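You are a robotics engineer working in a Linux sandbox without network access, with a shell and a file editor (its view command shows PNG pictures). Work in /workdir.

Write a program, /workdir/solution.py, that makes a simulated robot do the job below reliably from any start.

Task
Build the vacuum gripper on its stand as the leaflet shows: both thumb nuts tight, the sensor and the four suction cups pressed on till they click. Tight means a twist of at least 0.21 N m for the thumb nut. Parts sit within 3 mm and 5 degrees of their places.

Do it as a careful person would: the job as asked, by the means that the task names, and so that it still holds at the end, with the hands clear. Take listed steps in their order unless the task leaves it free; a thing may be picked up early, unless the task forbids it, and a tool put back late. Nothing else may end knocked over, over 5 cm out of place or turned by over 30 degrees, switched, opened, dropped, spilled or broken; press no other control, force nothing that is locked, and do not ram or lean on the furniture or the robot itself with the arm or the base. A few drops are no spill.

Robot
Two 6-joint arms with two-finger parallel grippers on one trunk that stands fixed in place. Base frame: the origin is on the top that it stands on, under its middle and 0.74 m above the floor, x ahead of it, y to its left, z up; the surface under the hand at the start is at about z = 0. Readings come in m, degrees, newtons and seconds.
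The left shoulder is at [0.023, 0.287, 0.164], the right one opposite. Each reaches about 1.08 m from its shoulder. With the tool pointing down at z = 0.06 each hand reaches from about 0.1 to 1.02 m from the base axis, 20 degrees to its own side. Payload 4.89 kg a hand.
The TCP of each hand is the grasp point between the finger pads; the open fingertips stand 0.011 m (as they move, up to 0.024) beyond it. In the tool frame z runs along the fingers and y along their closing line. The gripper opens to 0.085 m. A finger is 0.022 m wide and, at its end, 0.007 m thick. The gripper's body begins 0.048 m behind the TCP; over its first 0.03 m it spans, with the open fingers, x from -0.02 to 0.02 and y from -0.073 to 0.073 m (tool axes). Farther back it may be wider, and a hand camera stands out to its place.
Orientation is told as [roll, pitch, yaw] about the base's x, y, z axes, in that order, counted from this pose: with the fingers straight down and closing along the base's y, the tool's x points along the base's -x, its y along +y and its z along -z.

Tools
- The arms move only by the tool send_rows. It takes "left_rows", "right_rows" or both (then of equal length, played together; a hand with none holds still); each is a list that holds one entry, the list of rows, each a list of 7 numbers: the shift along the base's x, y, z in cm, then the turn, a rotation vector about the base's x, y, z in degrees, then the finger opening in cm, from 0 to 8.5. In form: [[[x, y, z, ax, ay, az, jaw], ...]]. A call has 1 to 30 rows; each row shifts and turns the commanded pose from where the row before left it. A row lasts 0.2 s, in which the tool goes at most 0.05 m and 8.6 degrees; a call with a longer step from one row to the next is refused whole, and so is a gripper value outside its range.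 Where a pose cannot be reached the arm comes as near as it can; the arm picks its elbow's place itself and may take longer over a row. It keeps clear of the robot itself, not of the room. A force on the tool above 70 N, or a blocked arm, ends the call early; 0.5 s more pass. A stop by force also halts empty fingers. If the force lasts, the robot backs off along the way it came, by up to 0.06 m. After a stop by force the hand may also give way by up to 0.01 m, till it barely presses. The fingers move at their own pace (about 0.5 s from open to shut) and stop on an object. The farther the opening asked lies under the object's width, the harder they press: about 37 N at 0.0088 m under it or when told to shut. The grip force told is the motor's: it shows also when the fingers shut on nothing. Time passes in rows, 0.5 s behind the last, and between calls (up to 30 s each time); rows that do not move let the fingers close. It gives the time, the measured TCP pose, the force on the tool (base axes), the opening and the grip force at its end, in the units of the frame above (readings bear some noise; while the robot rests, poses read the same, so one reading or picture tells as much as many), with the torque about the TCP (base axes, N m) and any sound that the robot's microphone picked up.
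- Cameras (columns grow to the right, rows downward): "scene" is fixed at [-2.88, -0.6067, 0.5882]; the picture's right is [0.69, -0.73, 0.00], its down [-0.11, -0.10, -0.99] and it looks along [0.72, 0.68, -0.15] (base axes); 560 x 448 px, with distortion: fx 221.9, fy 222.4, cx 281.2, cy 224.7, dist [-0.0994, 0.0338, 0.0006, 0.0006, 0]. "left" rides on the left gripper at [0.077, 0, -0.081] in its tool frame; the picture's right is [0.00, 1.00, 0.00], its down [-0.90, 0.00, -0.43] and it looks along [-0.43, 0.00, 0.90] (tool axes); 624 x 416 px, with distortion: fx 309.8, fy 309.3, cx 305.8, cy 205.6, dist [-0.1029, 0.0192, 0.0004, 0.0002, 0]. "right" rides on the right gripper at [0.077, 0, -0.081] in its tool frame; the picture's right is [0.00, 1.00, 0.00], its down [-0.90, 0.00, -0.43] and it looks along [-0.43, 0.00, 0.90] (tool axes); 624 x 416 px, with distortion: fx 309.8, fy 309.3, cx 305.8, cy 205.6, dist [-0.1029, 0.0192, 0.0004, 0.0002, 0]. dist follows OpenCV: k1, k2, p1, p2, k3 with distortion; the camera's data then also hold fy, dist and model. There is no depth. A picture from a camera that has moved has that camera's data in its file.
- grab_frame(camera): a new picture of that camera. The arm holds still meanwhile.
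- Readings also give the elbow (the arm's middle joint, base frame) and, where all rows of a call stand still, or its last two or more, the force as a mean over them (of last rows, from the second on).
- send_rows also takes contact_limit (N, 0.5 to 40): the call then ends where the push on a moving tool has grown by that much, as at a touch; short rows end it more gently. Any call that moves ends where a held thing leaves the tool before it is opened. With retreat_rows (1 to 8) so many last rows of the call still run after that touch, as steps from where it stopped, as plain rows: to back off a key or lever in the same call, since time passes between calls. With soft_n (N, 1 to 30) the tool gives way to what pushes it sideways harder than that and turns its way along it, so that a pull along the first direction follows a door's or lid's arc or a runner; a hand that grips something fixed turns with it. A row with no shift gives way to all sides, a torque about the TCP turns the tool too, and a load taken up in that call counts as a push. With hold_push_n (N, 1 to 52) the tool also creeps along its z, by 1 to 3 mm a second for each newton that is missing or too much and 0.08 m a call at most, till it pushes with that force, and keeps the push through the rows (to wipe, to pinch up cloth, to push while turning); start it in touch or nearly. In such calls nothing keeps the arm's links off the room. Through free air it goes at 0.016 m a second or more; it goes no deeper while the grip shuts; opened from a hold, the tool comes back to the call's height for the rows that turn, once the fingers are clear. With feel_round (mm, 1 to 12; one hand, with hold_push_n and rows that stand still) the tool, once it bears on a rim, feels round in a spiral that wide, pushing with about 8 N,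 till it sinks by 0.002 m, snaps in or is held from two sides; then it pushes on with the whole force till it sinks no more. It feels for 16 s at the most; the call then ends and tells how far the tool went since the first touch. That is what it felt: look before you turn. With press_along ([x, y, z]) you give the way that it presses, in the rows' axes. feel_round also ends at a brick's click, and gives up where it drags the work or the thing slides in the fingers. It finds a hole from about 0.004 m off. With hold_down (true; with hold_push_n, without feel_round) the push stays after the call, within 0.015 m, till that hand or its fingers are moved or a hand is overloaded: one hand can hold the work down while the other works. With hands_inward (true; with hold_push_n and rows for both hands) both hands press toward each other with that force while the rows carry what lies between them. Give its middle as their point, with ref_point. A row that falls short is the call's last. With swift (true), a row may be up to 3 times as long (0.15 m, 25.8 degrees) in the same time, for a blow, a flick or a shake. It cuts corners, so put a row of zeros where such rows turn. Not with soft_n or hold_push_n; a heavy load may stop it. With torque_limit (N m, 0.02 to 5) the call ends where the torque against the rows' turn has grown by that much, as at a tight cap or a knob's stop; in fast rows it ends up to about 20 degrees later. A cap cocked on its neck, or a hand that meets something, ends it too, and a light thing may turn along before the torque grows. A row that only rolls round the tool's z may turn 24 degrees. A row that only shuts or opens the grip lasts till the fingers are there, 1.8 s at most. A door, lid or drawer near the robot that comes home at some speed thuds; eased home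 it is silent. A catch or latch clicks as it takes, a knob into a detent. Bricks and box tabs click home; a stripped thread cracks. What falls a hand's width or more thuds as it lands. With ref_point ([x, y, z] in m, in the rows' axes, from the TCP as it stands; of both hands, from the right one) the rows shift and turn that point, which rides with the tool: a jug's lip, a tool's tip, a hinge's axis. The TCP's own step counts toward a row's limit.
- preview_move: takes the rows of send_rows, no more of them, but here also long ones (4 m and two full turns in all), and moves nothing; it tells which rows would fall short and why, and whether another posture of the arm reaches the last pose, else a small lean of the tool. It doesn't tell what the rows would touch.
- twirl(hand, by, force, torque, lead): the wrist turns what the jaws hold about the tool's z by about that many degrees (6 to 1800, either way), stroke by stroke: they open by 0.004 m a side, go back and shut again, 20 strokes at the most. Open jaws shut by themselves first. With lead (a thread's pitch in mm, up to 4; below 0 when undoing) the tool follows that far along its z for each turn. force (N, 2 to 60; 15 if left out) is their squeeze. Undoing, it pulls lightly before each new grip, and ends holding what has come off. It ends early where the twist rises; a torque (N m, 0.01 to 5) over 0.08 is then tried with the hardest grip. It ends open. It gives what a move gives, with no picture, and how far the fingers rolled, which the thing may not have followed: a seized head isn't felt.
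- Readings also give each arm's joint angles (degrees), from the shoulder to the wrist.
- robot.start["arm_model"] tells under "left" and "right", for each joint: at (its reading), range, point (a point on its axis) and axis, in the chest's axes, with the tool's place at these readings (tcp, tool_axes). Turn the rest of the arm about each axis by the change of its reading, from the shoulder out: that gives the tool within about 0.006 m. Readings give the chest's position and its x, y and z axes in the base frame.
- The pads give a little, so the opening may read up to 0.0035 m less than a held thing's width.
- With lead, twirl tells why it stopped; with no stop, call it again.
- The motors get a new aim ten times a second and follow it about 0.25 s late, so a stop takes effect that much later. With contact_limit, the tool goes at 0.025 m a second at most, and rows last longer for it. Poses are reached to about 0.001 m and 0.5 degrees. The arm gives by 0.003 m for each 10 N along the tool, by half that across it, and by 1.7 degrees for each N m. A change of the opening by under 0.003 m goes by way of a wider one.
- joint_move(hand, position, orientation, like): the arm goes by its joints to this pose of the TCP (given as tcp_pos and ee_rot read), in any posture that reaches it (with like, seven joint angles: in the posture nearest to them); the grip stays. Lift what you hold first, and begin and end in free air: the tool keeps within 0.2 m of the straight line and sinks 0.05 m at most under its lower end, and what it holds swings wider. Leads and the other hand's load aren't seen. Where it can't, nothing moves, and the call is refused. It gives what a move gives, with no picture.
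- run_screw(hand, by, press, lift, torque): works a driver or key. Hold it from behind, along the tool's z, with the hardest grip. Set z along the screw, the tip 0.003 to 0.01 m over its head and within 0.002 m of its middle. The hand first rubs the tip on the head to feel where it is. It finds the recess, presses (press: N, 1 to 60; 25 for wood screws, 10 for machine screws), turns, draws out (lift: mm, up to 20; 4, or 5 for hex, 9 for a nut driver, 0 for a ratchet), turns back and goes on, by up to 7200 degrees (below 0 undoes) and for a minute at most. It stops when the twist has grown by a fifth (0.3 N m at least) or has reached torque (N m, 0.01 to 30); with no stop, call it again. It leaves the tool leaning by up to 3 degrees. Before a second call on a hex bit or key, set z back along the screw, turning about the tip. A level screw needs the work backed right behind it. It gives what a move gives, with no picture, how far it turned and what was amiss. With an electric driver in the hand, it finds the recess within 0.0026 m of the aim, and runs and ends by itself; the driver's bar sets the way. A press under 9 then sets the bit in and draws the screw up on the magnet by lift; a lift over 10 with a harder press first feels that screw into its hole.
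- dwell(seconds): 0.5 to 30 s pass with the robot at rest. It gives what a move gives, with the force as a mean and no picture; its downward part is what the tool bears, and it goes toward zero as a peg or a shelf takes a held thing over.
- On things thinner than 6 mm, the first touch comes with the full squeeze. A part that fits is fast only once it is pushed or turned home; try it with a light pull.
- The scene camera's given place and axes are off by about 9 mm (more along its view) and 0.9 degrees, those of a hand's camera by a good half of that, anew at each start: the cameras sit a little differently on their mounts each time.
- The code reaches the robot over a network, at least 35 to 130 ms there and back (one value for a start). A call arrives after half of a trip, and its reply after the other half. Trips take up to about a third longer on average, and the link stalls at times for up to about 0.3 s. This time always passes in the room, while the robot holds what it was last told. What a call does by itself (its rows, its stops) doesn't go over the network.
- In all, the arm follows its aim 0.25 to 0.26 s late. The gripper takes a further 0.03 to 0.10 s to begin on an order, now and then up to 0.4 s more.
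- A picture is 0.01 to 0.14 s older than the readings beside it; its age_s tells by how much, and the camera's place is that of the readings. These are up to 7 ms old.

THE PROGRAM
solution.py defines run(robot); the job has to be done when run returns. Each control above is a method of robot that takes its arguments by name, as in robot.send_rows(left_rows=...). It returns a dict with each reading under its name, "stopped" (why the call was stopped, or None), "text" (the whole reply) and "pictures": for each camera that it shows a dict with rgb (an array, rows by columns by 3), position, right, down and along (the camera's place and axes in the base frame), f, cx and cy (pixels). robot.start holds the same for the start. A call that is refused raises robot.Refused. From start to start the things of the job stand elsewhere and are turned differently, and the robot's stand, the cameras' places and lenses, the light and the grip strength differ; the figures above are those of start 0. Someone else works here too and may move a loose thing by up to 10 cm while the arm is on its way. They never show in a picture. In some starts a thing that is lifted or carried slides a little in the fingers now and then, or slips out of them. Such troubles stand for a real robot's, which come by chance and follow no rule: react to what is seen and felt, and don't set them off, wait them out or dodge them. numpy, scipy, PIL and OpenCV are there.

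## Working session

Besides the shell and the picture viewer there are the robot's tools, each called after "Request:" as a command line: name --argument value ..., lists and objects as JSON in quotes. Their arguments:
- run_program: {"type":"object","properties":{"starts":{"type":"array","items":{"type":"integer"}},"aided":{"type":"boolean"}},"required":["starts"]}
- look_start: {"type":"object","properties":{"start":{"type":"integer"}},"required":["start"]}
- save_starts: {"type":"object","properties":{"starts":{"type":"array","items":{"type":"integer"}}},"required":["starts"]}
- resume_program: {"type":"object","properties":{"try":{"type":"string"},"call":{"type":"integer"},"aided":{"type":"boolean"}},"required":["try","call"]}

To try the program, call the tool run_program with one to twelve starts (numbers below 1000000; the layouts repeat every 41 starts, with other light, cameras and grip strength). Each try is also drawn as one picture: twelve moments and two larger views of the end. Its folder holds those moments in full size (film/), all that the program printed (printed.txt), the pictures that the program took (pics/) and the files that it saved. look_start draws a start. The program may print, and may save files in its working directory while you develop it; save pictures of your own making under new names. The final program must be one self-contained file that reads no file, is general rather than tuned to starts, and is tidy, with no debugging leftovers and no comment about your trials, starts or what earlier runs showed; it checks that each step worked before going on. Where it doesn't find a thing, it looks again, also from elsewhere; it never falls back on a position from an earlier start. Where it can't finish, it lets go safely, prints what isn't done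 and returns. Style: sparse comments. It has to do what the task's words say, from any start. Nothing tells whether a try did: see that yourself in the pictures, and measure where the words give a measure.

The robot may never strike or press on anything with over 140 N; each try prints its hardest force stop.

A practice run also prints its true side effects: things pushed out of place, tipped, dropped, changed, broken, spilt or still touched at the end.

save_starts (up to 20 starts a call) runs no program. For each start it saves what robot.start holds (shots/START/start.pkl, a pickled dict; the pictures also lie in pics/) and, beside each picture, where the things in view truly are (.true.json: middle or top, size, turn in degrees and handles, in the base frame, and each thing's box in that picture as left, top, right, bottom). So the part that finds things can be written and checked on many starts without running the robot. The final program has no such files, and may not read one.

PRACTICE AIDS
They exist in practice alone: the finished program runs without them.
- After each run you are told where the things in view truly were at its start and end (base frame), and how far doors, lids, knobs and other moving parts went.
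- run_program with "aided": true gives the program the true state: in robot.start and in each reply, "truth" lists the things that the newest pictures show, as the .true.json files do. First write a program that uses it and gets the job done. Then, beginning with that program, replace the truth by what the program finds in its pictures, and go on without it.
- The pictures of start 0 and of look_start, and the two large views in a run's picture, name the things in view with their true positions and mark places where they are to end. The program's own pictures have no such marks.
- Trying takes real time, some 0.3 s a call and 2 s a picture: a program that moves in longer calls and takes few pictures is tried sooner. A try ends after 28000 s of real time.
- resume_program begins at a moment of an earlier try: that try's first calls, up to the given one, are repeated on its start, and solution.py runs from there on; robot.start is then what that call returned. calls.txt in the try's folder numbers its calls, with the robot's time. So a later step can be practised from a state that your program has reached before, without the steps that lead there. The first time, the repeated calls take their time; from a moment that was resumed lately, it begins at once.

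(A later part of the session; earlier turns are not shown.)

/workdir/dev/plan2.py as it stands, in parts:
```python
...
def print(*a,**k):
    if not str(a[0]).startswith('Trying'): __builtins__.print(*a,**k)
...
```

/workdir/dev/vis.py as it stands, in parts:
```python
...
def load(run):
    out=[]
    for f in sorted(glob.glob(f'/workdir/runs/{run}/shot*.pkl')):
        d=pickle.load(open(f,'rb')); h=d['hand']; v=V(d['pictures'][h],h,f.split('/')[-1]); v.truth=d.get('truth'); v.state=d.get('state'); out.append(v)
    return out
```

Request:
run_program --starts '[92,93,94,95,96,97,98,99,100,101,102,103]'

```text
start 92: the program ran to its end; ended at 785 s after 307 calls; force stops 0; side effects: none; picture: runs/052_start92/film.png
truly, at the start (base frame, m): gripper frame middle [0.267, 0.095, 0.017], turned -144.0 degrees; thumb nut middle [0.31, -0.474, 0.01], turned 125.0 degrees; carton sensor middle [0.39, -0.297, 0.019], turned 89.0 degrees; suction cup middle [0.246, -0.698, 0.021], turned -96.0 degrees; suction cup middle [0.358, -0.378, 0.021], turned -143.0 degrees; suction cup middle [0.503, -0.528, 0.021], turned -43.0 degrees; suction cup middle [0.389, -0.092, 0.021], turned 26.0 degrees; sensor rest middle [0.4, -0.46, 0.007], turned -90.0 degrees; leaflet middle [0.613, -0.229, 0.133], turned -88.0 degrees
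truly, at the end (base frame, m): gripper frame middle [0.296, -0.2, 0.063], turned -90.0 degrees; thumb nut middle [0.295, -0.15, 0.071], turned -136.0 degrees; thumb nut middle [0.295, -0.25, 0.071], turned -31.0 degrees; carton sensor middle [0.296, -0.2, 0.081], turned 149.0 degrees; suction cup middle [0.244, -0.095, 0.089], turned -1.0 degrees; suction cup middle [0.243, -0.305, 0.089], turned 111.0 degrees; suction cup middle [0.348, -0.095, 0.089], turned 46.0 degrees; suction cup middle [0.347, -0.305, 0.089], turned 29.0 degrees; leaflet middle [0.613, -0.229, 0.133], turned -88.0 degrees; sensor rest middle [0.4, -0.46, 0.007], turned -90.0 degrees
The vacuum gripper is built.

start 93: the program ran to its end; ended at 807 s after 307 calls; force stops 0; side effects: none; picture: runs/052_start93/film.png
truly, at the start (base frame, m): gripper frame middle [0.369, 0.339, 0.017], turned -130.0 degrees; thumb nut middle [0.205, -0.031, 0.01], turned -165.0 degrees; thumb nut middle [0.294, -0.195, 0.01], turned -85.0 degrees; carton sensor middle [0.019, -0.126, 0.019], turned 83.0 degrees; suction cup middle [0.191, 0.128, 0.021], turned 31.0 degrees; suction cup middle [0.42, 0.073, 0.021], turned 70.0 degrees; suction cup middle [0.201, -0.292, 0.021], turned 105.0 degrees; suction cup middle [0.161, 0.049, 0.021], turned -169.0 degrees; leaflet middle [0.639, 0.046, 0.133], turned -93.0 degrees; parts bin middle [0.675, -0.36, 0.038], turned -92.0 degrees; sensor rest middle [0.4, -0.16, 0.007], turned -90.0 degrees; parts bin middle [0.675, -0.5, 0.038], turned -87.0 degrees
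truly, at the end (base frame, m): gripper frame middle [0.296, 0.101, 0.063], turned 90.0 degrees; thumb nut middle [0.295, 0.15, 0.071], turned 171.0 degrees; thumb nut middle [0.295, 0.05, 0.071], turned -36.0 degrees; carton sensor middle [0.296, 0.101, 0.081], turned 69.0 degrees; suction cup middle [0.244, -0.005, 0.089], turned 61.0 degrees; suction cup middle [0.348, -0.004, 0.089], turned 57.0 degrees; suction cup middle [0.243, 0.205, 0.089], turned -180.0 degrees; suction cup middle [0.347, 0.206, 0.089], turned -153.0 degrees; leaflet middle [0.639, 0.046, 0.133], turned -93.0 degrees; sensor rest middle [0.4, -0.16, 0.007], turned -90.0 degrees
Trying again: the nut does not lie as it did.
The vacuum gripper is built.

start 94: the program ran to its end; ended at 1848 s after 899 calls; force stops 0; side effects: none; picture: runs/052_start94/film.png
truly, at the start (base frame, m): gripper frame middle [0.123, 0.212, 0.017], turned -179.0 degrees; suction cup middle [0.305, -0.191, 0.021], turned -91.0 degrees; suction cup middle [0.401, -0.227, 0.021], turned -106.0 degrees; suction cup middle [0.223, -0.371, 0.021], turned -96.0 degrees; leaflet middle [0.415, 0.116, 0.133], turned -90.0 degrees; parts bin middle [0.525, -0.6, 0.038], turned -87.0 degrees; parts bin middle [0.525, -0.46, 0.038], turned -92.0 degrees; sensor rest middle [0.25, -0.26, 0.007], turned -90.0 degrees
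truly, at the end (base frame, m): gripper frame middle [0.145, 0.0, 0.063], turned -90.0 degrees; thumb nut middle [0.145, 0.05, 0.071], turned -81.0 degrees; thumb nut middle [0.145, -0.05, 0.071], turned -171.0 degrees; suction cup middle [0.305, -0.191, 0.021], turned -91.0 degrees; suction cup middle [0.401, -0.227, 0.021], turned -106.0 degrees; suction cup middle [0.352, -0.311, 0.021], turned -16.0 degrees; leaflet middle [0.415, 0.116, 0.133], turned -90.0 degrees; sensor rest middle [0.25, -0.26, 0.007], turned -90.0 degrees
Trying again: the frame slipped out of the fingers.
Trying again: the sensor slipped out of the fingers.
Trying again: the sensor has shifted in the fingers.
Trying again: the sensor has shifted in the fingers.
Trying again: the sensor slipped out of the fingers.
Trying again: the sensor slipped out of the fingers.
Trying again: the sensor slipped out of the fingers.
Trying again: the sensor slipped out of the fingers.
Trying again: no loose sensor is in sight.
Trying again: no loose sensor is in sight.
Stopped: no loose sensor is in sight. Not done: the sensor, suction cup 1, suction cup 2, suction cup 3, suction cup 4, the last look.

start 95: the program ran to its end; ended at 783 s after 300 calls; force stops 0; side effects: none; picture: runs/052_start95/film.png
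truly, at the start (base frame, m): gripper frame middle [0.338, 0.562, 0.017], turned 127.0 degrees; thumb nut middle [0.131, -0.039, 0.01], turned -136.0 degrees; thumb nut middle [0.08, -0.097, 0.01], turned 180.0 degrees; carton sensor middle [0.192, 0.244, 0.019], turned 64.0 degrees; suction cup middle [0.086, -0.243, 0.021], turned -101.0 degrees; suction cup middle [0.073, 0.164, 0.021], turned -54.0 degrees; suction cup middle [0.343, -0.167, 0.021], turned 72.0 degrees; suction cup middle [0.177, -0.164, 0.021], turned 114.0 degrees; leaflet middle [0.612, 0.276, 0.133], turned -80.0 degrees; sensor rest middle [0.4, -0.06, 0.007], turned -90.0 degrees; parts bin middle [0.675, -0.26, 0.038], turned -92.0 degrees
truly, at the end (base frame, m): gripper frame middle [0.295, 0.199, 0.063], turned -90.0 degrees; thumb nut middle [0.295, 0.25, 0.071], turned 171.0 degrees; thumb nut middle [0.295, 0.15, 0.071], turned 176.0 degrees; carton sensor middle [0.295, 0.199, 0.081], turned 110.0 degrees; suction cup middle [0.243, 0.304, 0.089], turned 108.0 degrees; suction cup middle [0.347, 0.304, 0.089], turned -70.0 degrees; suction cup middle [0.347, 0.094, 0.089], turned 131.0 degrees; suction cup middle [0.243, 0.094, 0.089], turned 143.0 degrees; leaflet middle [0.612, 0.276, 0.133], turned -80.0 degrees; sensor rest middle [0.4, -0.06, 0.007], turned -90.0 degrees
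The vacuum gripper is built.

start 96: the program ran to its end; ended at 776 s after 274 calls; force stops 0; side effects: none; picture: runs/052_start96/film.png
truly, at the start (base frame, m): gripper frame middle [0.36, 0.205, 0.017], turned -22.0 degrees; thumb nut middle [0.421, 0.005, 0.01], turned -23.0 degrees; suction cup middle [0.459, -0.093, 0.021], turned 142.0 degrees; leaflet middle [0.642, 0.098, 0.133], turned -98.0 degrees; parts bin middle [0.675, -0.41, 0.038], turned -92.0 degrees; parts bin middle [0.675, -0.55, 0.038], turned -87.0 degrees; sensor rest middle [0.4, -0.21, 0.007], turned -90.0 degrees
truly, at the end (base frame, m): gripper frame middle [0.296, 0.05, 0.063], turned -90.0 degrees; thumb nut middle [0.295, 0.0, 0.071], turned 14.0 degrees; thumb nut middle [0.295, 0.1, 0.071], turned 177.0 degrees; carton sensor middle [0.296, 0.05, 0.081], turned -97.0 degrees; suction cup middle [0.348, 0.155, 0.089], turned -123.0 degrees; suction cup middle [0.244, 0.155, 0.089], turned -143.0 degrees; suction cup middle [0.348, -0.055, 0.089], turned 126.0 degrees; suction cup middle [0.244, -0.055, 0.089], turned 69.0 degrees; sensor rest middle [0.4, -0.21, 0.007], turned -90.0 degrees; leaflet middle [0.642, 0.098, 0.133], turned -98.0 degrees
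The vacuum gripper is built.

start 97: the program ran to its end; ended at 809 s after 308 calls; force stops 0; side effects: none; picture: runs/052_start97/film.png
truly, at the start (base frame, m): gripper frame middle [0.332, 0.356, 0.017], turned -139.0 degrees; thumb nut middle [0.322, -0.067, 0.01], turned -91.0 degrees; thumb nut middle [0.292, -0.212, 0.01], turned -157.0 degrees; carton sensor middle [0.393, 0.085, 0.019], turned -92.0 degrees; suction cup middle [0.224, -0.322, 0.021], turned 50.0 degrees; suction cup middle [0.418, -0.295, 0.021], turned -135.0 degrees; suction cup middle [0.399, -0.056, 0.021], turned -87.0 degrees; suction cup middle [0.247, -0.053, 0.021], turned -136.0 degrees; parts bin middle [0.675, -0.36, 0.038], turned -92.0 degrees; leaflet middle [0.621, 0.044, 0.133], turned -80.0 degrees; parts bin middle [0.675, -0.5, 0.038], turned -87.0 degrees; sensor rest middle [0.4, -0.16, 0.007], turned -90.0 degrees
truly, at the end (base frame, m): gripper frame middle [0.296, 0.101, 0.063], turned 90.0 degrees; thumb nut middle [0.295, 0.15, 0.071], turned -99.0 degrees; thumb nut middle [0.295, 0.05, 0.071], turned -99.0 degrees; carton sensor middle [0.296, 0.101, 0.081], turned -138.0 degrees; suction cup middle [0.244, 0.206, 0.089], turned 140.0 degrees; suction cup middle [0.244, -0.004, 0.089], turned -90.0 degrees; suction cup middle [0.348, 0.206, 0.089], turned -117.0 degrees; suction cup middle [0.348, -0.004, 0.089], turned -118.0 degrees; leaflet middle [0.621, 0.044, 0.133], turned -80.0 degrees; sensor rest middle [0.4, -0.16, 0.007], turned -90.0 degrees
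The vacuum gripper is built.

start 98: the program ran to its end; ended at 782 s after 304 calls; force stops 0; side effects: none; picture: runs/052_start98/film.png
truly, at the start (base frame, m): gripper frame middle [0.136, 0.174, 0.017], turned 2.0 degrees; thumb nut middle [0.429, -0.197, 0.01], turned -52.0 degrees; carton sensor middle [0.488, -0.286, 0.019], turned 126.0 degrees; suction cup middle [0.267, -0.468, 0.021], turned 14.0 degrees; suction cup middle [0.232, -0.588, 0.021], turned -61.0 degrees; suction cup middle [0.388, -0.468, 0.021], turned -180.0 degrees; leaflet middle [0.608, 0.006, 0.133], turned -100.0 degrees; sensor rest middle [0.4, -0.36, 0.007], turned -90.0 degrees
truly, at the end (base frame, m): gripper frame middle [0.296, -0.101, 0.063], turned 90.0 degrees; thumb nut middle [0.295, -0.05, 0.071], turned 68.0 degrees; thumb nut middle [0.295, -0.15, 0.071], turned -13.0 degrees; carton sensor middle [0.296, -0.101, 0.081], turned -174.0 degrees; suction cup middle [0.244, 0.004, 0.089], turned -163.0 degrees; suction cup middle [0.348, -0.206, 0.089], turned -1.0 degrees; suction cup middle [0.244, -0.206, 0.089], turned 30.0 degrees; suction cup middle [0.348, 0.004, 0.089], turned -105.0 degrees; leaflet middle [0.608, 0.006, 0.133], turned -100.0 degrees; sensor rest middle [0.4, -0.36, 0.007], turned -90.0 degrees
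The vacuum gripper is built.

start 99: the program ran to its end; ended at 824 s after 312 calls; force stops 0; side effects: none; picture: runs/052_start99/film.png
truly, at the start (base frame, m): gripper frame middle [0.319, 0.525, 0.017], turned 60.0 degrees; leaflet middle [0.524, -0.009, 0.133], turned -95.0 degrees; parts bin middle [0.625, -0.36, 0.038], turned -92.0 degrees
truly, at the end (base frame, m): gripper frame middle [0.245, 0.1, 0.063], turned -90.0 degrees; thumb nut middle [0.245, 0.05, 0.071], turned 12.0 degrees; thumb nut middle [0.245, 0.15, 0.071], turned -109.0 degrees; carton sensor middle [0.245, 0.1, 0.081], turned 75.0 degrees; suction cup middle [0.193, 0.205, 0.089], turned 86.0 degrees; suction cup middle [0.297, 0.205, 0.089], turned -91.0 degrees; suction cup middle [0.297, -0.005, 0.089], turned -146.0 degrees; suction cup middle [0.193, -0.005, 0.089], turned 165.0 degrees; leaflet middle [0.524, -0.009, 0.133], turned -95.0 degrees; sensor rest middle [0.35, -0.16, 0.007], turned -90.0 degrees
Trying again: the fingers did not close on the nut.
The vacuum gripper is built.

start 100: the program ran to its end; ended at 857 s after 338 calls; force stops 1, the hardest at 70 N; side effects: none; picture: runs/052_start100/film.png
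truly, at the start (base frame, m): gripper frame middle [0.403, 0.427, 0.017], turned 163.0 degrees; suction cup middle [0.389, -0.308, 0.021], turned -37.0 degrees; leaflet middle [0.558, 0.079, 0.133], turned -87.0 degrees; sensor rest middle [0.4, -0.16, 0.007], turned -90.0 degrees; parts bin middle [0.675, -0.36, 0.038], turned -92.0 degrees
truly, at the end (base frame, m): gripper frame middle [0.294, 0.099, 0.063], turned 90.0 degrees; thumb nut middle [0.295, 0.05, 0.071], turned -117.0 degrees; thumb nut middle [0.295, 0.15, 0.071], turned 20.0 degrees; carton sensor middle [0.294, 0.099, 0.081], turned -133.0 degrees; suction cup middle [0.242, 0.204, 0.089], turned 8.0 degrees; suction cup middle [0.346, -0.006, 0.089], turned -23.0 degrees; suction cup middle [0.242, -0.006, 0.089], turned 46.0 degrees; suction cup middle [0.346, 0.204, 0.089], turned -139.0 degrees; leaflet middle [0.558, 0.079, 0.133], turned -87.0 degrees; sensor rest middle [0.4, -0.16, 0.007], turned -90.0 degrees
Trying again: the nut does not lie as it did.
The vacuum gripper is built.

start 101: the program ran to its end; ended at 781 s after 296 calls; force stops 0; side effects: none; picture: runs/052_start101/film.png
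truly, at the start (base frame, m): gripper frame middle [0.405, 0.376, 0.017], turned 98.0 degrees; thumb nut middle [0.371, -0.015, 0.01], turned -62.0 degrees; carton sensor middle [0.342, -0.088, 0.019], turned 120.0 degrees; suction cup middle [0.386, -0.183, 0.021], turned 23.0 degrees; suction cup middle [0.144, -0.142, 0.021], turned 11.0 degrees; suction cup middle [0.409, 0.125, 0.021], turned 135.0 degrees; leaflet middle [0.646, 0.213, 0.133], turned -87.0 degrees; sensor rest middle [0.4, -0.11, 0.007], turned -90.0 degrees; parts bin middle [0.675, -0.31, 0.038], turned -92.0 degrees
truly, at the end (base frame, m): gripper frame middle [0.295, 0.149, 0.063], turned -90.0 degrees; thumb nut middle [0.295, 0.2, 0.071], turned -128.0 degrees; thumb nut middle [0.295, 0.1, 0.071], turned -132.0 degrees; carton sensor middle [0.295, 0.149, 0.081], turned -180.0 degrees; suction cup middle [0.244, 0.044, 0.089], turned 24.0 degrees; suction cup middle [0.243, 0.254, 0.089], turned 160.0 degrees; suction cup middle [0.347, 0.254, 0.089], turned 71.0 degrees; suction cup middle [0.348, 0.044, 0.089], turned 105.0 degrees; sensor rest middle [0.4, -0.11, 0.007], turned -90.0 degrees; leaflet middle [0.646, 0.213, 0.133], turned -87.0 degrees
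The vacuum gripper is built.

start 102: the program ran to its end; ended at 820 s after 336 calls; force stops 0; side effects: none; picture: runs/052_start102/film.png
truly, at the start (base frame, m): gripper frame middle [0.206, 0.251, 0.017], turned -104.0 degrees; thumb nut middle [0.428, -0.409, 0.01], turned 46.0 degrees; thumb nut middle [0.338, -0.173, 0.01], turned 116.0 degrees; carton sensor middle [0.271, -0.115, 0.019], turned -121.0 degrees; suction cup middle [0.155, -0.269, 0.021], turned 8.0 degrees; suction cup middle [0.33, -0.5, 0.021], turned 178.0 degrees; suction cup middle [0.421, -0.118, 0.021], turned -143.0 degrees; suction cup middle [0.109, -0.155, 0.021], turned 132.0 degrees; sensor rest middle [0.4, -0.26, 0.007], turned -90.0 degrees; leaflet middle [0.632, -0.084, 0.133], turned -84.0 degrees; parts bin middle [0.675, -0.46, 0.038], turned -92.0 degrees
truly, at the end (base frame, m): gripper frame middle [0.296, 0.001, 0.063], turned -90.0 degrees; thumb nut middle [0.295, -0.05, 0.071], turned 127.0 degrees; thumb nut middle [0.295, 0.05, 0.071], turned 110.0 degrees; carton sensor middle [0.296, 0.001, 0.081], turned -136.0 degrees; suction cup middle [0.244, 0.106, 0.089], turned 37.0 degrees; suction cup middle [0.348, 0.106, 0.089], turned -92.0 degrees; suction cup middle [0.348, -0.104, 0.089], turned -157.0 degrees; suction cup middle [0.244, -0.104, 0.089], turned 132.0 degrees; leaflet middle [0.632, -0.084, 0.133], turned -84.0 degrees; sensor rest middle [0.4, -0.26, 0.007], turned -90.0 degrees
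Trying again: the frame does not lie as it did.
Trying again: the sensor slipped out of the fingers.
The vacuum gripper is built.

start 103: the program ran to its end; ended at 981 s after 338 calls; force stops 0; side effects: none; picture: runs/052_start103/film.png
truly, at the start (base frame, m): gripper frame middle [0.397, 0.252, 0.017], turned -91.0 degrees; leaflet middle [0.602, 0.105, 0.133], turned -89.0 degrees; parts bin middle [0.625, -0.31, 0.038], turned -92.0 degrees; sensor rest middle [0.35, -0.11, 0.007], turned -90.0 degrees
truly, at the end (base frame, m): gripper frame middle [0.245, 0.15, 0.063], turned -90.0 degrees; thumb nut middle [0.245, 0.2, 0.071], turned -8.0 degrees; thumb nut middle [0.245, 0.1, 0.071], turned 170.0 degrees; carton sensor middle [0.245, 0.15, 0.081], turned -17.0 degrees; suction cup middle [0.193, 0.255, 0.089], turned -148.0 degrees; suction cup middle [0.193, 0.045, 0.089], turned -136.0 degrees; suction cup middle [0.297, 0.044, 0.089], turned 177.0 degrees; suction cup middle [0.297, 0.254, 0.089], turned 158.0 degrees; leaflet middle [0.602, 0.105, 0.133], turned -89.0 degrees; sensor rest middle [0.35, -0.11, 0.007], turned -90.0 degrees
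The vacuum gripper is built.
```

```bash
cd /workdir; cmp solution.py bak/sol_final2.py && echo same; grep -n "#" solution.py | cut -c1-170; echo; grep -n -i "open(\|pickle\|truth\|LOG(\|CHECKPOINT\|sleep\|imwrite\|print(" solution.py
```

```text
same
22:# Sizes in metres. A part is held at the height "hold" of its axis, with the TCP "back" behind that place.
23:# Its silhouette is looked for at the tilts (degrees).
31:# The round parts as convex pieces, each a list of rings (height, radius).
42:# How far the table reaches from the stand, less a margin. Behind it is a wall.
55:# ---------------------------------------------------------------- geometry
300:    BULGE = 0.024  # the shoulder's housing meets things this far outside its two spheres
364:# ---------------------------------------------------------------- vision
844:# ---------------------------------------------------------------- moving
847:SLACK = 0.024  # how much nearer than usual an arm may try to come to the robot's own links
876:        self.loads = dict.fromkeys(HANDS)  # held things, their poses in the tool's axes
878:        self.lost = None  # a thing that has to be looked for, at its last known pose
879:        # Cautious guesses until the table has been seen:
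885:        self.misses = []  # stances that did not work out
886:        self.dead_ends = []  # stances to which there is no way
1133:# ---------------------------------------------------------------- finding things
1142:# Each shot is a turn from the easiest yaw, a lean, a distance and a place across the picture.
1324:# ---------------------------------------------------------------- picking up and putting down
1336:        self.first_sight = None  # the held part's picture and pose when it was gripped
1416:        self.lost = thing  # until it is safe in the hand
1607:# ---------------------------------------------------------------- the job
1687:        creep = 0.0045 if travel > 0.93 * NUT_TRAVEL else 0.002  # the fingers may wander up the nut

441:        r, g, b = np.moveaxis(np.log(smooth / table), -1, 0)
635:        light = np.log(view.rgb + 10)
1786:                print(f"Trying again: {trouble}.")
1814:        print("The vacuum gripper is built.")
1816:        print(f"Stopped: {trouble}. Not done: {', '.join(step[0] for step in steps)}.")
```

View /workdir/runs/052_start94/film.png

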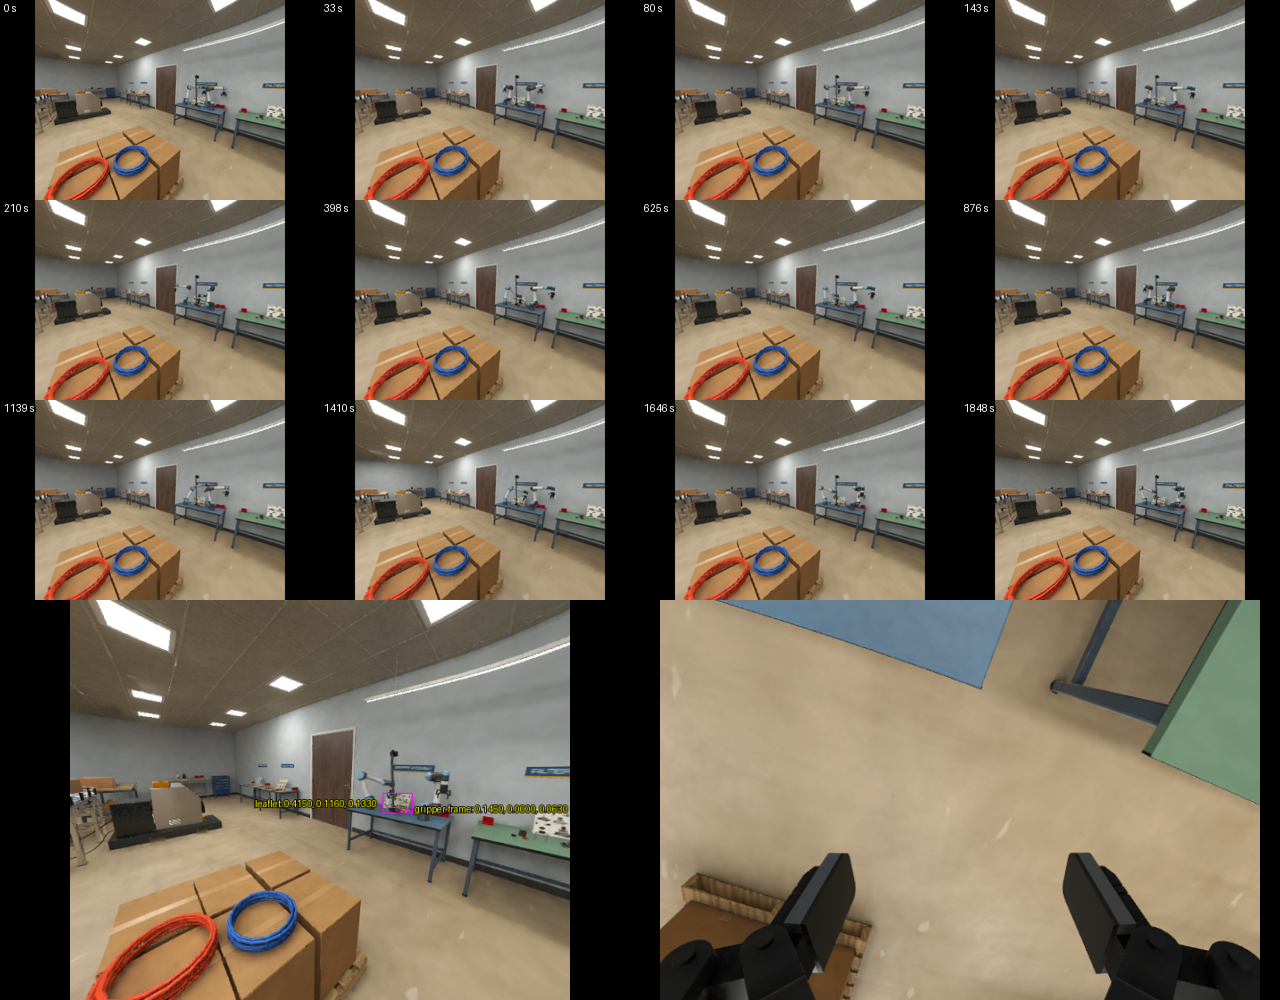

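```bash
cd /workdir; ls runs/052_start94 runs/052_start94/pics | head -30; ls runs/052_start94/pics | wc -l; sed -n 150,175p runs/052_start94/calls.txt | cut -c1-260; grep -n -i "left the tool\|force on\|thud" runs/052_start94/calls.txt | cut -c1-260; echo; grep -n -i -B8 -A8 "force on" runs/052_start100/calls.txt | cut -c1-260; cat dev/lib.py
```

```text
runs/052_start94:
calls.txt
film
film.png
pics
printed.txt
solution.py

runs/052_start94/pics:
000_left.json
000_left.png
000_right.json
000_right.png
000_scene.json
000_scene.png
008_left.json
008_left.png
011_left.json
011_left.png
015_left.json
015_left.png
021_right.json
021_right.png
024_right.json
024_right.png
028_right.json
028_right.png
032_right.json
032_right.png
036_right.json
466
150 331.2 s send_rows
151 335.9 s send_rows
152 397.8 s twirl
153 398.6 s send_rows
154 403.2 s send_rows
155 418.1 s twirl
156 418.9 s send_rows
157 422.6 s send_rows
158 423.8 s send_rows
159 429.0 s send_rows
160 430.4 s send_rows
161 432.6 s send_rows
162 434.9 s send_rows
163 435.0 s grab_frame
164 435.3 s preview_move
165 436.9 s send_rows
166 437.0 s grab_frame
167 437.9 s send_rows
168 440.4 s send_rows
169 442.0 s send_rows
170 442.1 s grab_frame
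171 444.1 s send_rows
172 446.8 s send_rows
173 446.9 s preview_move
174 450.1 s send_rows
175 450.1 s grab_frame

import pickle,glob,json,time
exec(open('/workdir/src/a_geom.py').read()+open('/workdir/src/b_vision.py').read())
np.set_printoptions(precision=4,suppress=True,linewidth=200)
S0=pickle.load(open('/workdir/shots/0/start.pkl','rb'))
ARMS={h:Arm(h,S0) for h in HANDS}
def jq(st,h): return np.radians(np.delete(st[h+'_joint angles'],2))
def rballs(st):
    b=[ARMS[h].balls(jq(st,h),gripper_balls(max(st[h+'_gripper_width'],0))) for h in HANDS]
    return np.vstack([x[0][0] for x in b]+[MAST[:,:3]]),np.concatenate([x[1] for x in b]+[MAST[:,3]])
def loadv(run,mounts=None):
    mounts=mounts or {h:np.zeros(6) for h in HANDS}; out=[]
    for f in sorted(glob.glob(f'/workdir/runs/{run}/shot*.pkl')):
        d=pickle.load(open(f,'rb')); h=d['hand']; v=View(d['pictures'][h],mounts[h],rballs(d['state'])); v.hand=h; v.truth=d.get('truth'); v.state=d['state']; out.append(v)
    return out
def paint(v):
    im=v.rgb.astype(np.uint8).copy(); c=v.colours
    o=np.zeros_like(im)
    for n,col in(('table',(60,90,120)),('grey',(150,150,150)),('paper',(255,255,255)),('green',(0,255,0)),('orange',(255,160,0)),('red',(255,0,0)),('blue',(0,0,255))): o[c[n]>0.5]=col
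    o[c['clear']<0.5]=im[c['clear']<0.5]//2+np.array([60,0,60],np.uint8)
    return o[...,::-1].copy()
def draw(v,kind,pose,half=40,sc=5):
    X,px,_=v.edge_lines(kind,pose); c=px.mean(0)
    M=np.array([[sc,0,-sc*(c[0]-half)],[0,sc,-sc*(c[1]-half)]]); im=cv2.warpAffine(v.rgb[...,::-1].astype(np.uint8),M,(int(2*half*sc),)*2,flags=cv2.INTER_CUBIC)
    for q in px: cv2.circle(im,tuple(np.round(M@[*q,1]).astype(int).tolist()),1,(255,0,255),-1)
    return im[::-1,::-1].copy()
def sheet(ims,cols,f='/workdir/pics/m.png'):
    ims=list(ims); ims+=[np.zeros_like(ims[0])]*(-len(ims)%cols)
    cv2.imwrite(f,np.vstack([np.hstack(ims[i:i+cols]) for i in range(0,len(ims),cols)]))
def loadr(run,ns=None):
    out=[]
    pics=sorted((p for p in glob.glob(f'/workdir/runs/{run}/pics/*.png') if '/000_' not in p),key=lambda p:int(p.split('/')[-1].split('_')[0])); fs=sorted(glob.glob(f'/workdir/runs/{run}/v*.pkl'))
    for f,png in zip(fs,pics[-len(fs):]):
        n=int(f[-7:-4])
        if ns is not None and n not in ns: continue
        d=pickle.load(open(f,'rb')); h=d['hand']
        pic=dict(d['pic'],rgb=cv2.imread(png)[...,::-1])
        v=View(pic,d['mount'],rballs(d['state'])); v.hand=h; v.truth=d['truth']; v.state=d['state']; v.n=n; v.load=d['load'] and (d['load'][0],Pose(*d['load'][1:]))
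        v.tool=Pose(v.state[h+'_tcp_pos'],Rotation.from_euler('xyz',v.state[h+'_ee_rot'],degrees=True).as_matrix()@tool_rotation(0)); out.append(v)
    return out
def loadcp(f):
    d,left=pickle.load(open(f,'rb')); seen={}
    class T: pass
    def dec(o):
        if isinstance(o,tuple):
            if o[0]=='Pose': return Pose(o[1],o[2])
            if o[0]=='tuple': return tuple(dec(v) for v in o[1])
            if o[1] not in seen:
                t=T(); t.__dict__.update(dec(o[2])); seen[o[1]]=t
            return seen[o[1]]
        if isinstance(o,dict): return {k:dec(v) for k,v in o.items()}
        if isinstance(o,list): return [dec(v) for v in o]
        return o
    return dec(d)
def examines(run):
    import re
    cps=sorted(int(f[-7:-4]) for f in glob.glob(f'/workdir/runs/{run}/cp*.pkl')); ns=sorted(int(f[-7:-4]) for f in glob.glob(f'/workdir/runs/{run}/v*.pkl'))
    for l in open(f'/workdir/runs/{run}/log.txt'):
        m=re.match(r'\[(\d+)\] examine (\w+) \[([^\]]*)\] (\d+)',l)
        if m:
            n=int(m[1]); k=int(m[4]); i=ns.index(n)
            yield n,m[2],np.array(m[3].split(),float),ns[i-k+1:i+1],loadcp(f'/workdir/runs/{run}/cp{max(c for c in cps if c<n):03d}.pkl')
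```

```bash
cd /workdir; cat > dev/film.py <<'E'
import sys,glob,json,cv2,numpy as np
run,a,b=sys.argv[1],int(sys.argv[2]),int(sys.argv[3]); cols=int(sys.argv[4]) if len(sys.argv)>4 else 6
w=1800//cols; h=w*2//3
ims=[]
for p in sorted(glob.glob(f'/workdir/runs/{run}/pics/*.png'),key=lambda p:int(p.split('/')[-1].split('_')[0])):
    n=int(p.split('/')[-1].split('_')[0])
    if a<=n<=b:
        j=json.load(open(p[:-3]+'json')); im=cv2.resize(cv2.imread(p),(w,h),interpolation=cv2.INTER_AREA)
        pos=j.get('position') or j.get('camera',{}).get('position')
        cv2.putText(im,p.split('/')[-1][:5]+' '+' '.join(f'{100*x:.0f}' for x in pos),(3,14),0,0.5,(0,255,255),1); ims.append(im)
print(len(ims)); ims+=[np.zeros_like(ims[0])]*(-len(ims)%cols)
cv2.imwrite('/workdir/pics/m.png',np.vstack([np.hstack(ims[i:i+cols]) for i in range(0,len(ims),cols)]))
E
grep twirl runs/052_start94/calls.txt | tail -2; tail -1 runs/052_start94/calls.txt; ls runs/052_start94/pics/*.png | sed 's/.*\///; s/_.*//' | tr '\n' ' '; python3 dev/film.py 052_start94 185 330
```

```text
188 592.7 s twirl
191 622.2 s twirl
899 1848.3 s send_rows
000 000 000 008 011 015 021 024 028 032 036 039 044 048 051 059 064 068 071 075 078 081 084 089 092 105 108 113 125 128 132 134 137 142 147 160 163 167 173 196 199 204 209 238 241 246 249 253 264 267 270 274 277 280 283 286 288 291 295 300 306 309 313 318 326 332 335 339 344 360 363 366 369 372 375 378 380 384 388 391 398 401 404 407 409 412 417 420 426 429 433 444 447 451 454 457 460 463 466 469 472 476 487 490 493 496 498 501 505 516 519 522 525 528 532 535 539 542 545 549 552 555 558 562 566 570 573 577 580 584 587 591 594 597 601 604 608 612 615 618 621 624 627 632 635 638 642 645 648 652 655 658 661 665 668 673 676 680 683 687 690 693 696 699 702 705 710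 714 717 720 723 726 729 739 742 745 750 753 756 760 763 766 769 773 776 780 783 787 790 795 798 801 804 807 810 813 817 821 824 827 830 833 836 847 850 853 857 860 863 867 870 873 876 880 883 887 891 895 898 902 905 909 912 915 918 921 925 929 932 935 939 942 945 26
```

View /workdir/pics/m.png

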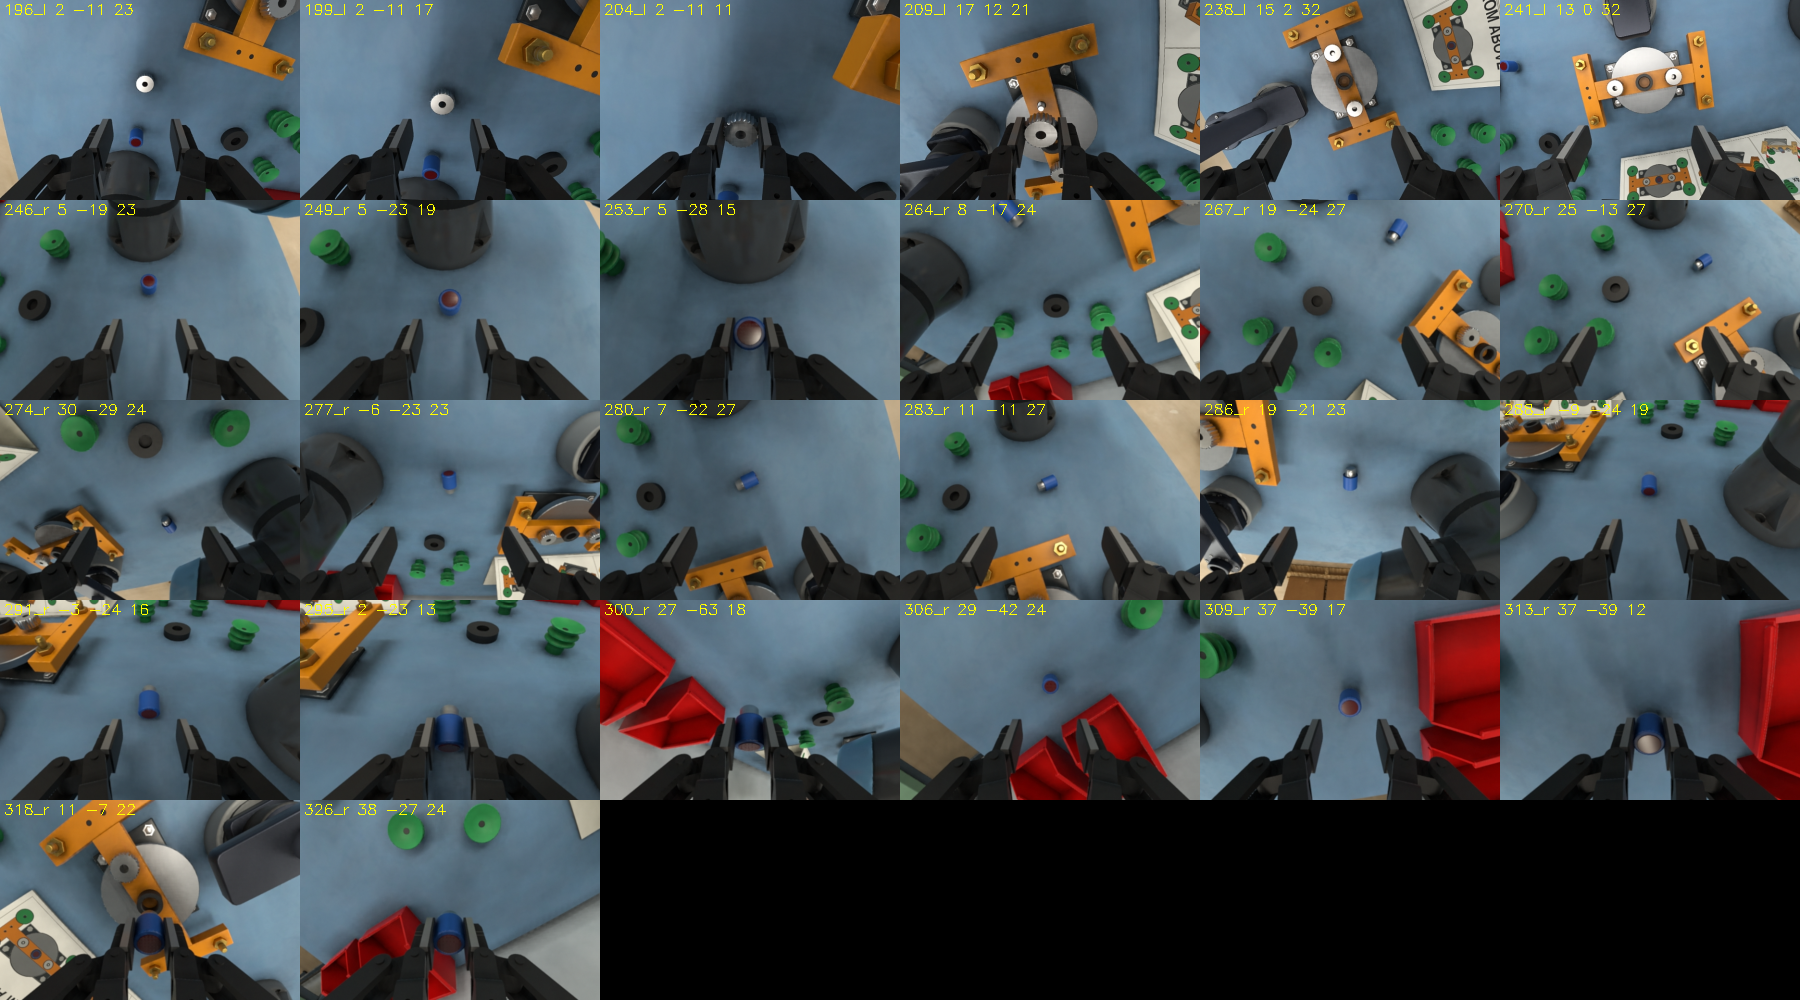

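```bash
cd /workdir; python3 dev/film.py 052_start94 331 450; cp pics/m.png pics/m1.png; python3 dev/film.py 052_start94 451 570; cp pics/m.png pics/m2.png; sed -n 255,290p src/b_vision.py
```

```text
28
33
        x = robust_fit(
            lambda x: np.concatenate([misfit(v, m, moved(x), mount + x[:6]) for v, m in zip(views, matches)]
                                     + [0.3 * (mount + x[:6]) / spread]), 9, 5.0 if reach > 3 else reach / 5)
        mount += x[:6]
        pose = moved(x)
        poses = [pose] * len(views)
    return pose, float(np.median([view.match(kind, pose, 1.5)[1] for view in views]))


def find_slide(before, after, kind, held):
    """How far a held part has slid down its axis between two pictures, and how well they then agree."""
    shape = SHAPES[kind]
    axis = np.linspace(-1.05, 1.05, 160) * shape.radius
    top = np.stack(np.meshgrid(axis, axis, BAR_TOP if kind == "frame" else shape.height - 0.001), -1).reshape(-1, 3)
    top = top[(block_distance(top, blocks_of(kind, flat(0, 0))) < 0.001) & before.shows(before.project(held(top)))]

    def textures(view, slides):
        light = np.log(view.rgb + 10)
        detail = cv2.GaussianBlur(light, (0, 0), 1) - cv2.GaussianBlur(light, (0, 0), 3)
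        pixels = view.project(held(top - slides[:, None, None] * UP)).astype(np.float32)
        return cv2.remap(detail, pixels, None, cv2.INTER_LINEAR).reshape(len(slides), -1)

    slides = np.arange(-0.012, 0.022, 0.0005)
    agreement = np.corrcoef(textures(before, np.zeros(1)), textures(after, slides))[0, 1:]
    return slides[agreement.argmax()], agreement.max()


def silhouette_score(views, evidence, kind, pose):
    """How much of a part's silhouette the pictures bear out, from -1 to 1."""
    pieces = [pose(points) for points in pieces_of(kind)]
    return np.mean([cv2.mean(image, view.cover(pieces))[0] for view, image in zip(views, evidence)])


def fit_silhouette(views, evidence, kind, pose, steps, rounds):
    """A pattern search, in ever smaller steps, for the pose whose silhouette holds the most evidence."""
    middle = Pose(SHAPES[kind].height / 2 * UP)
```

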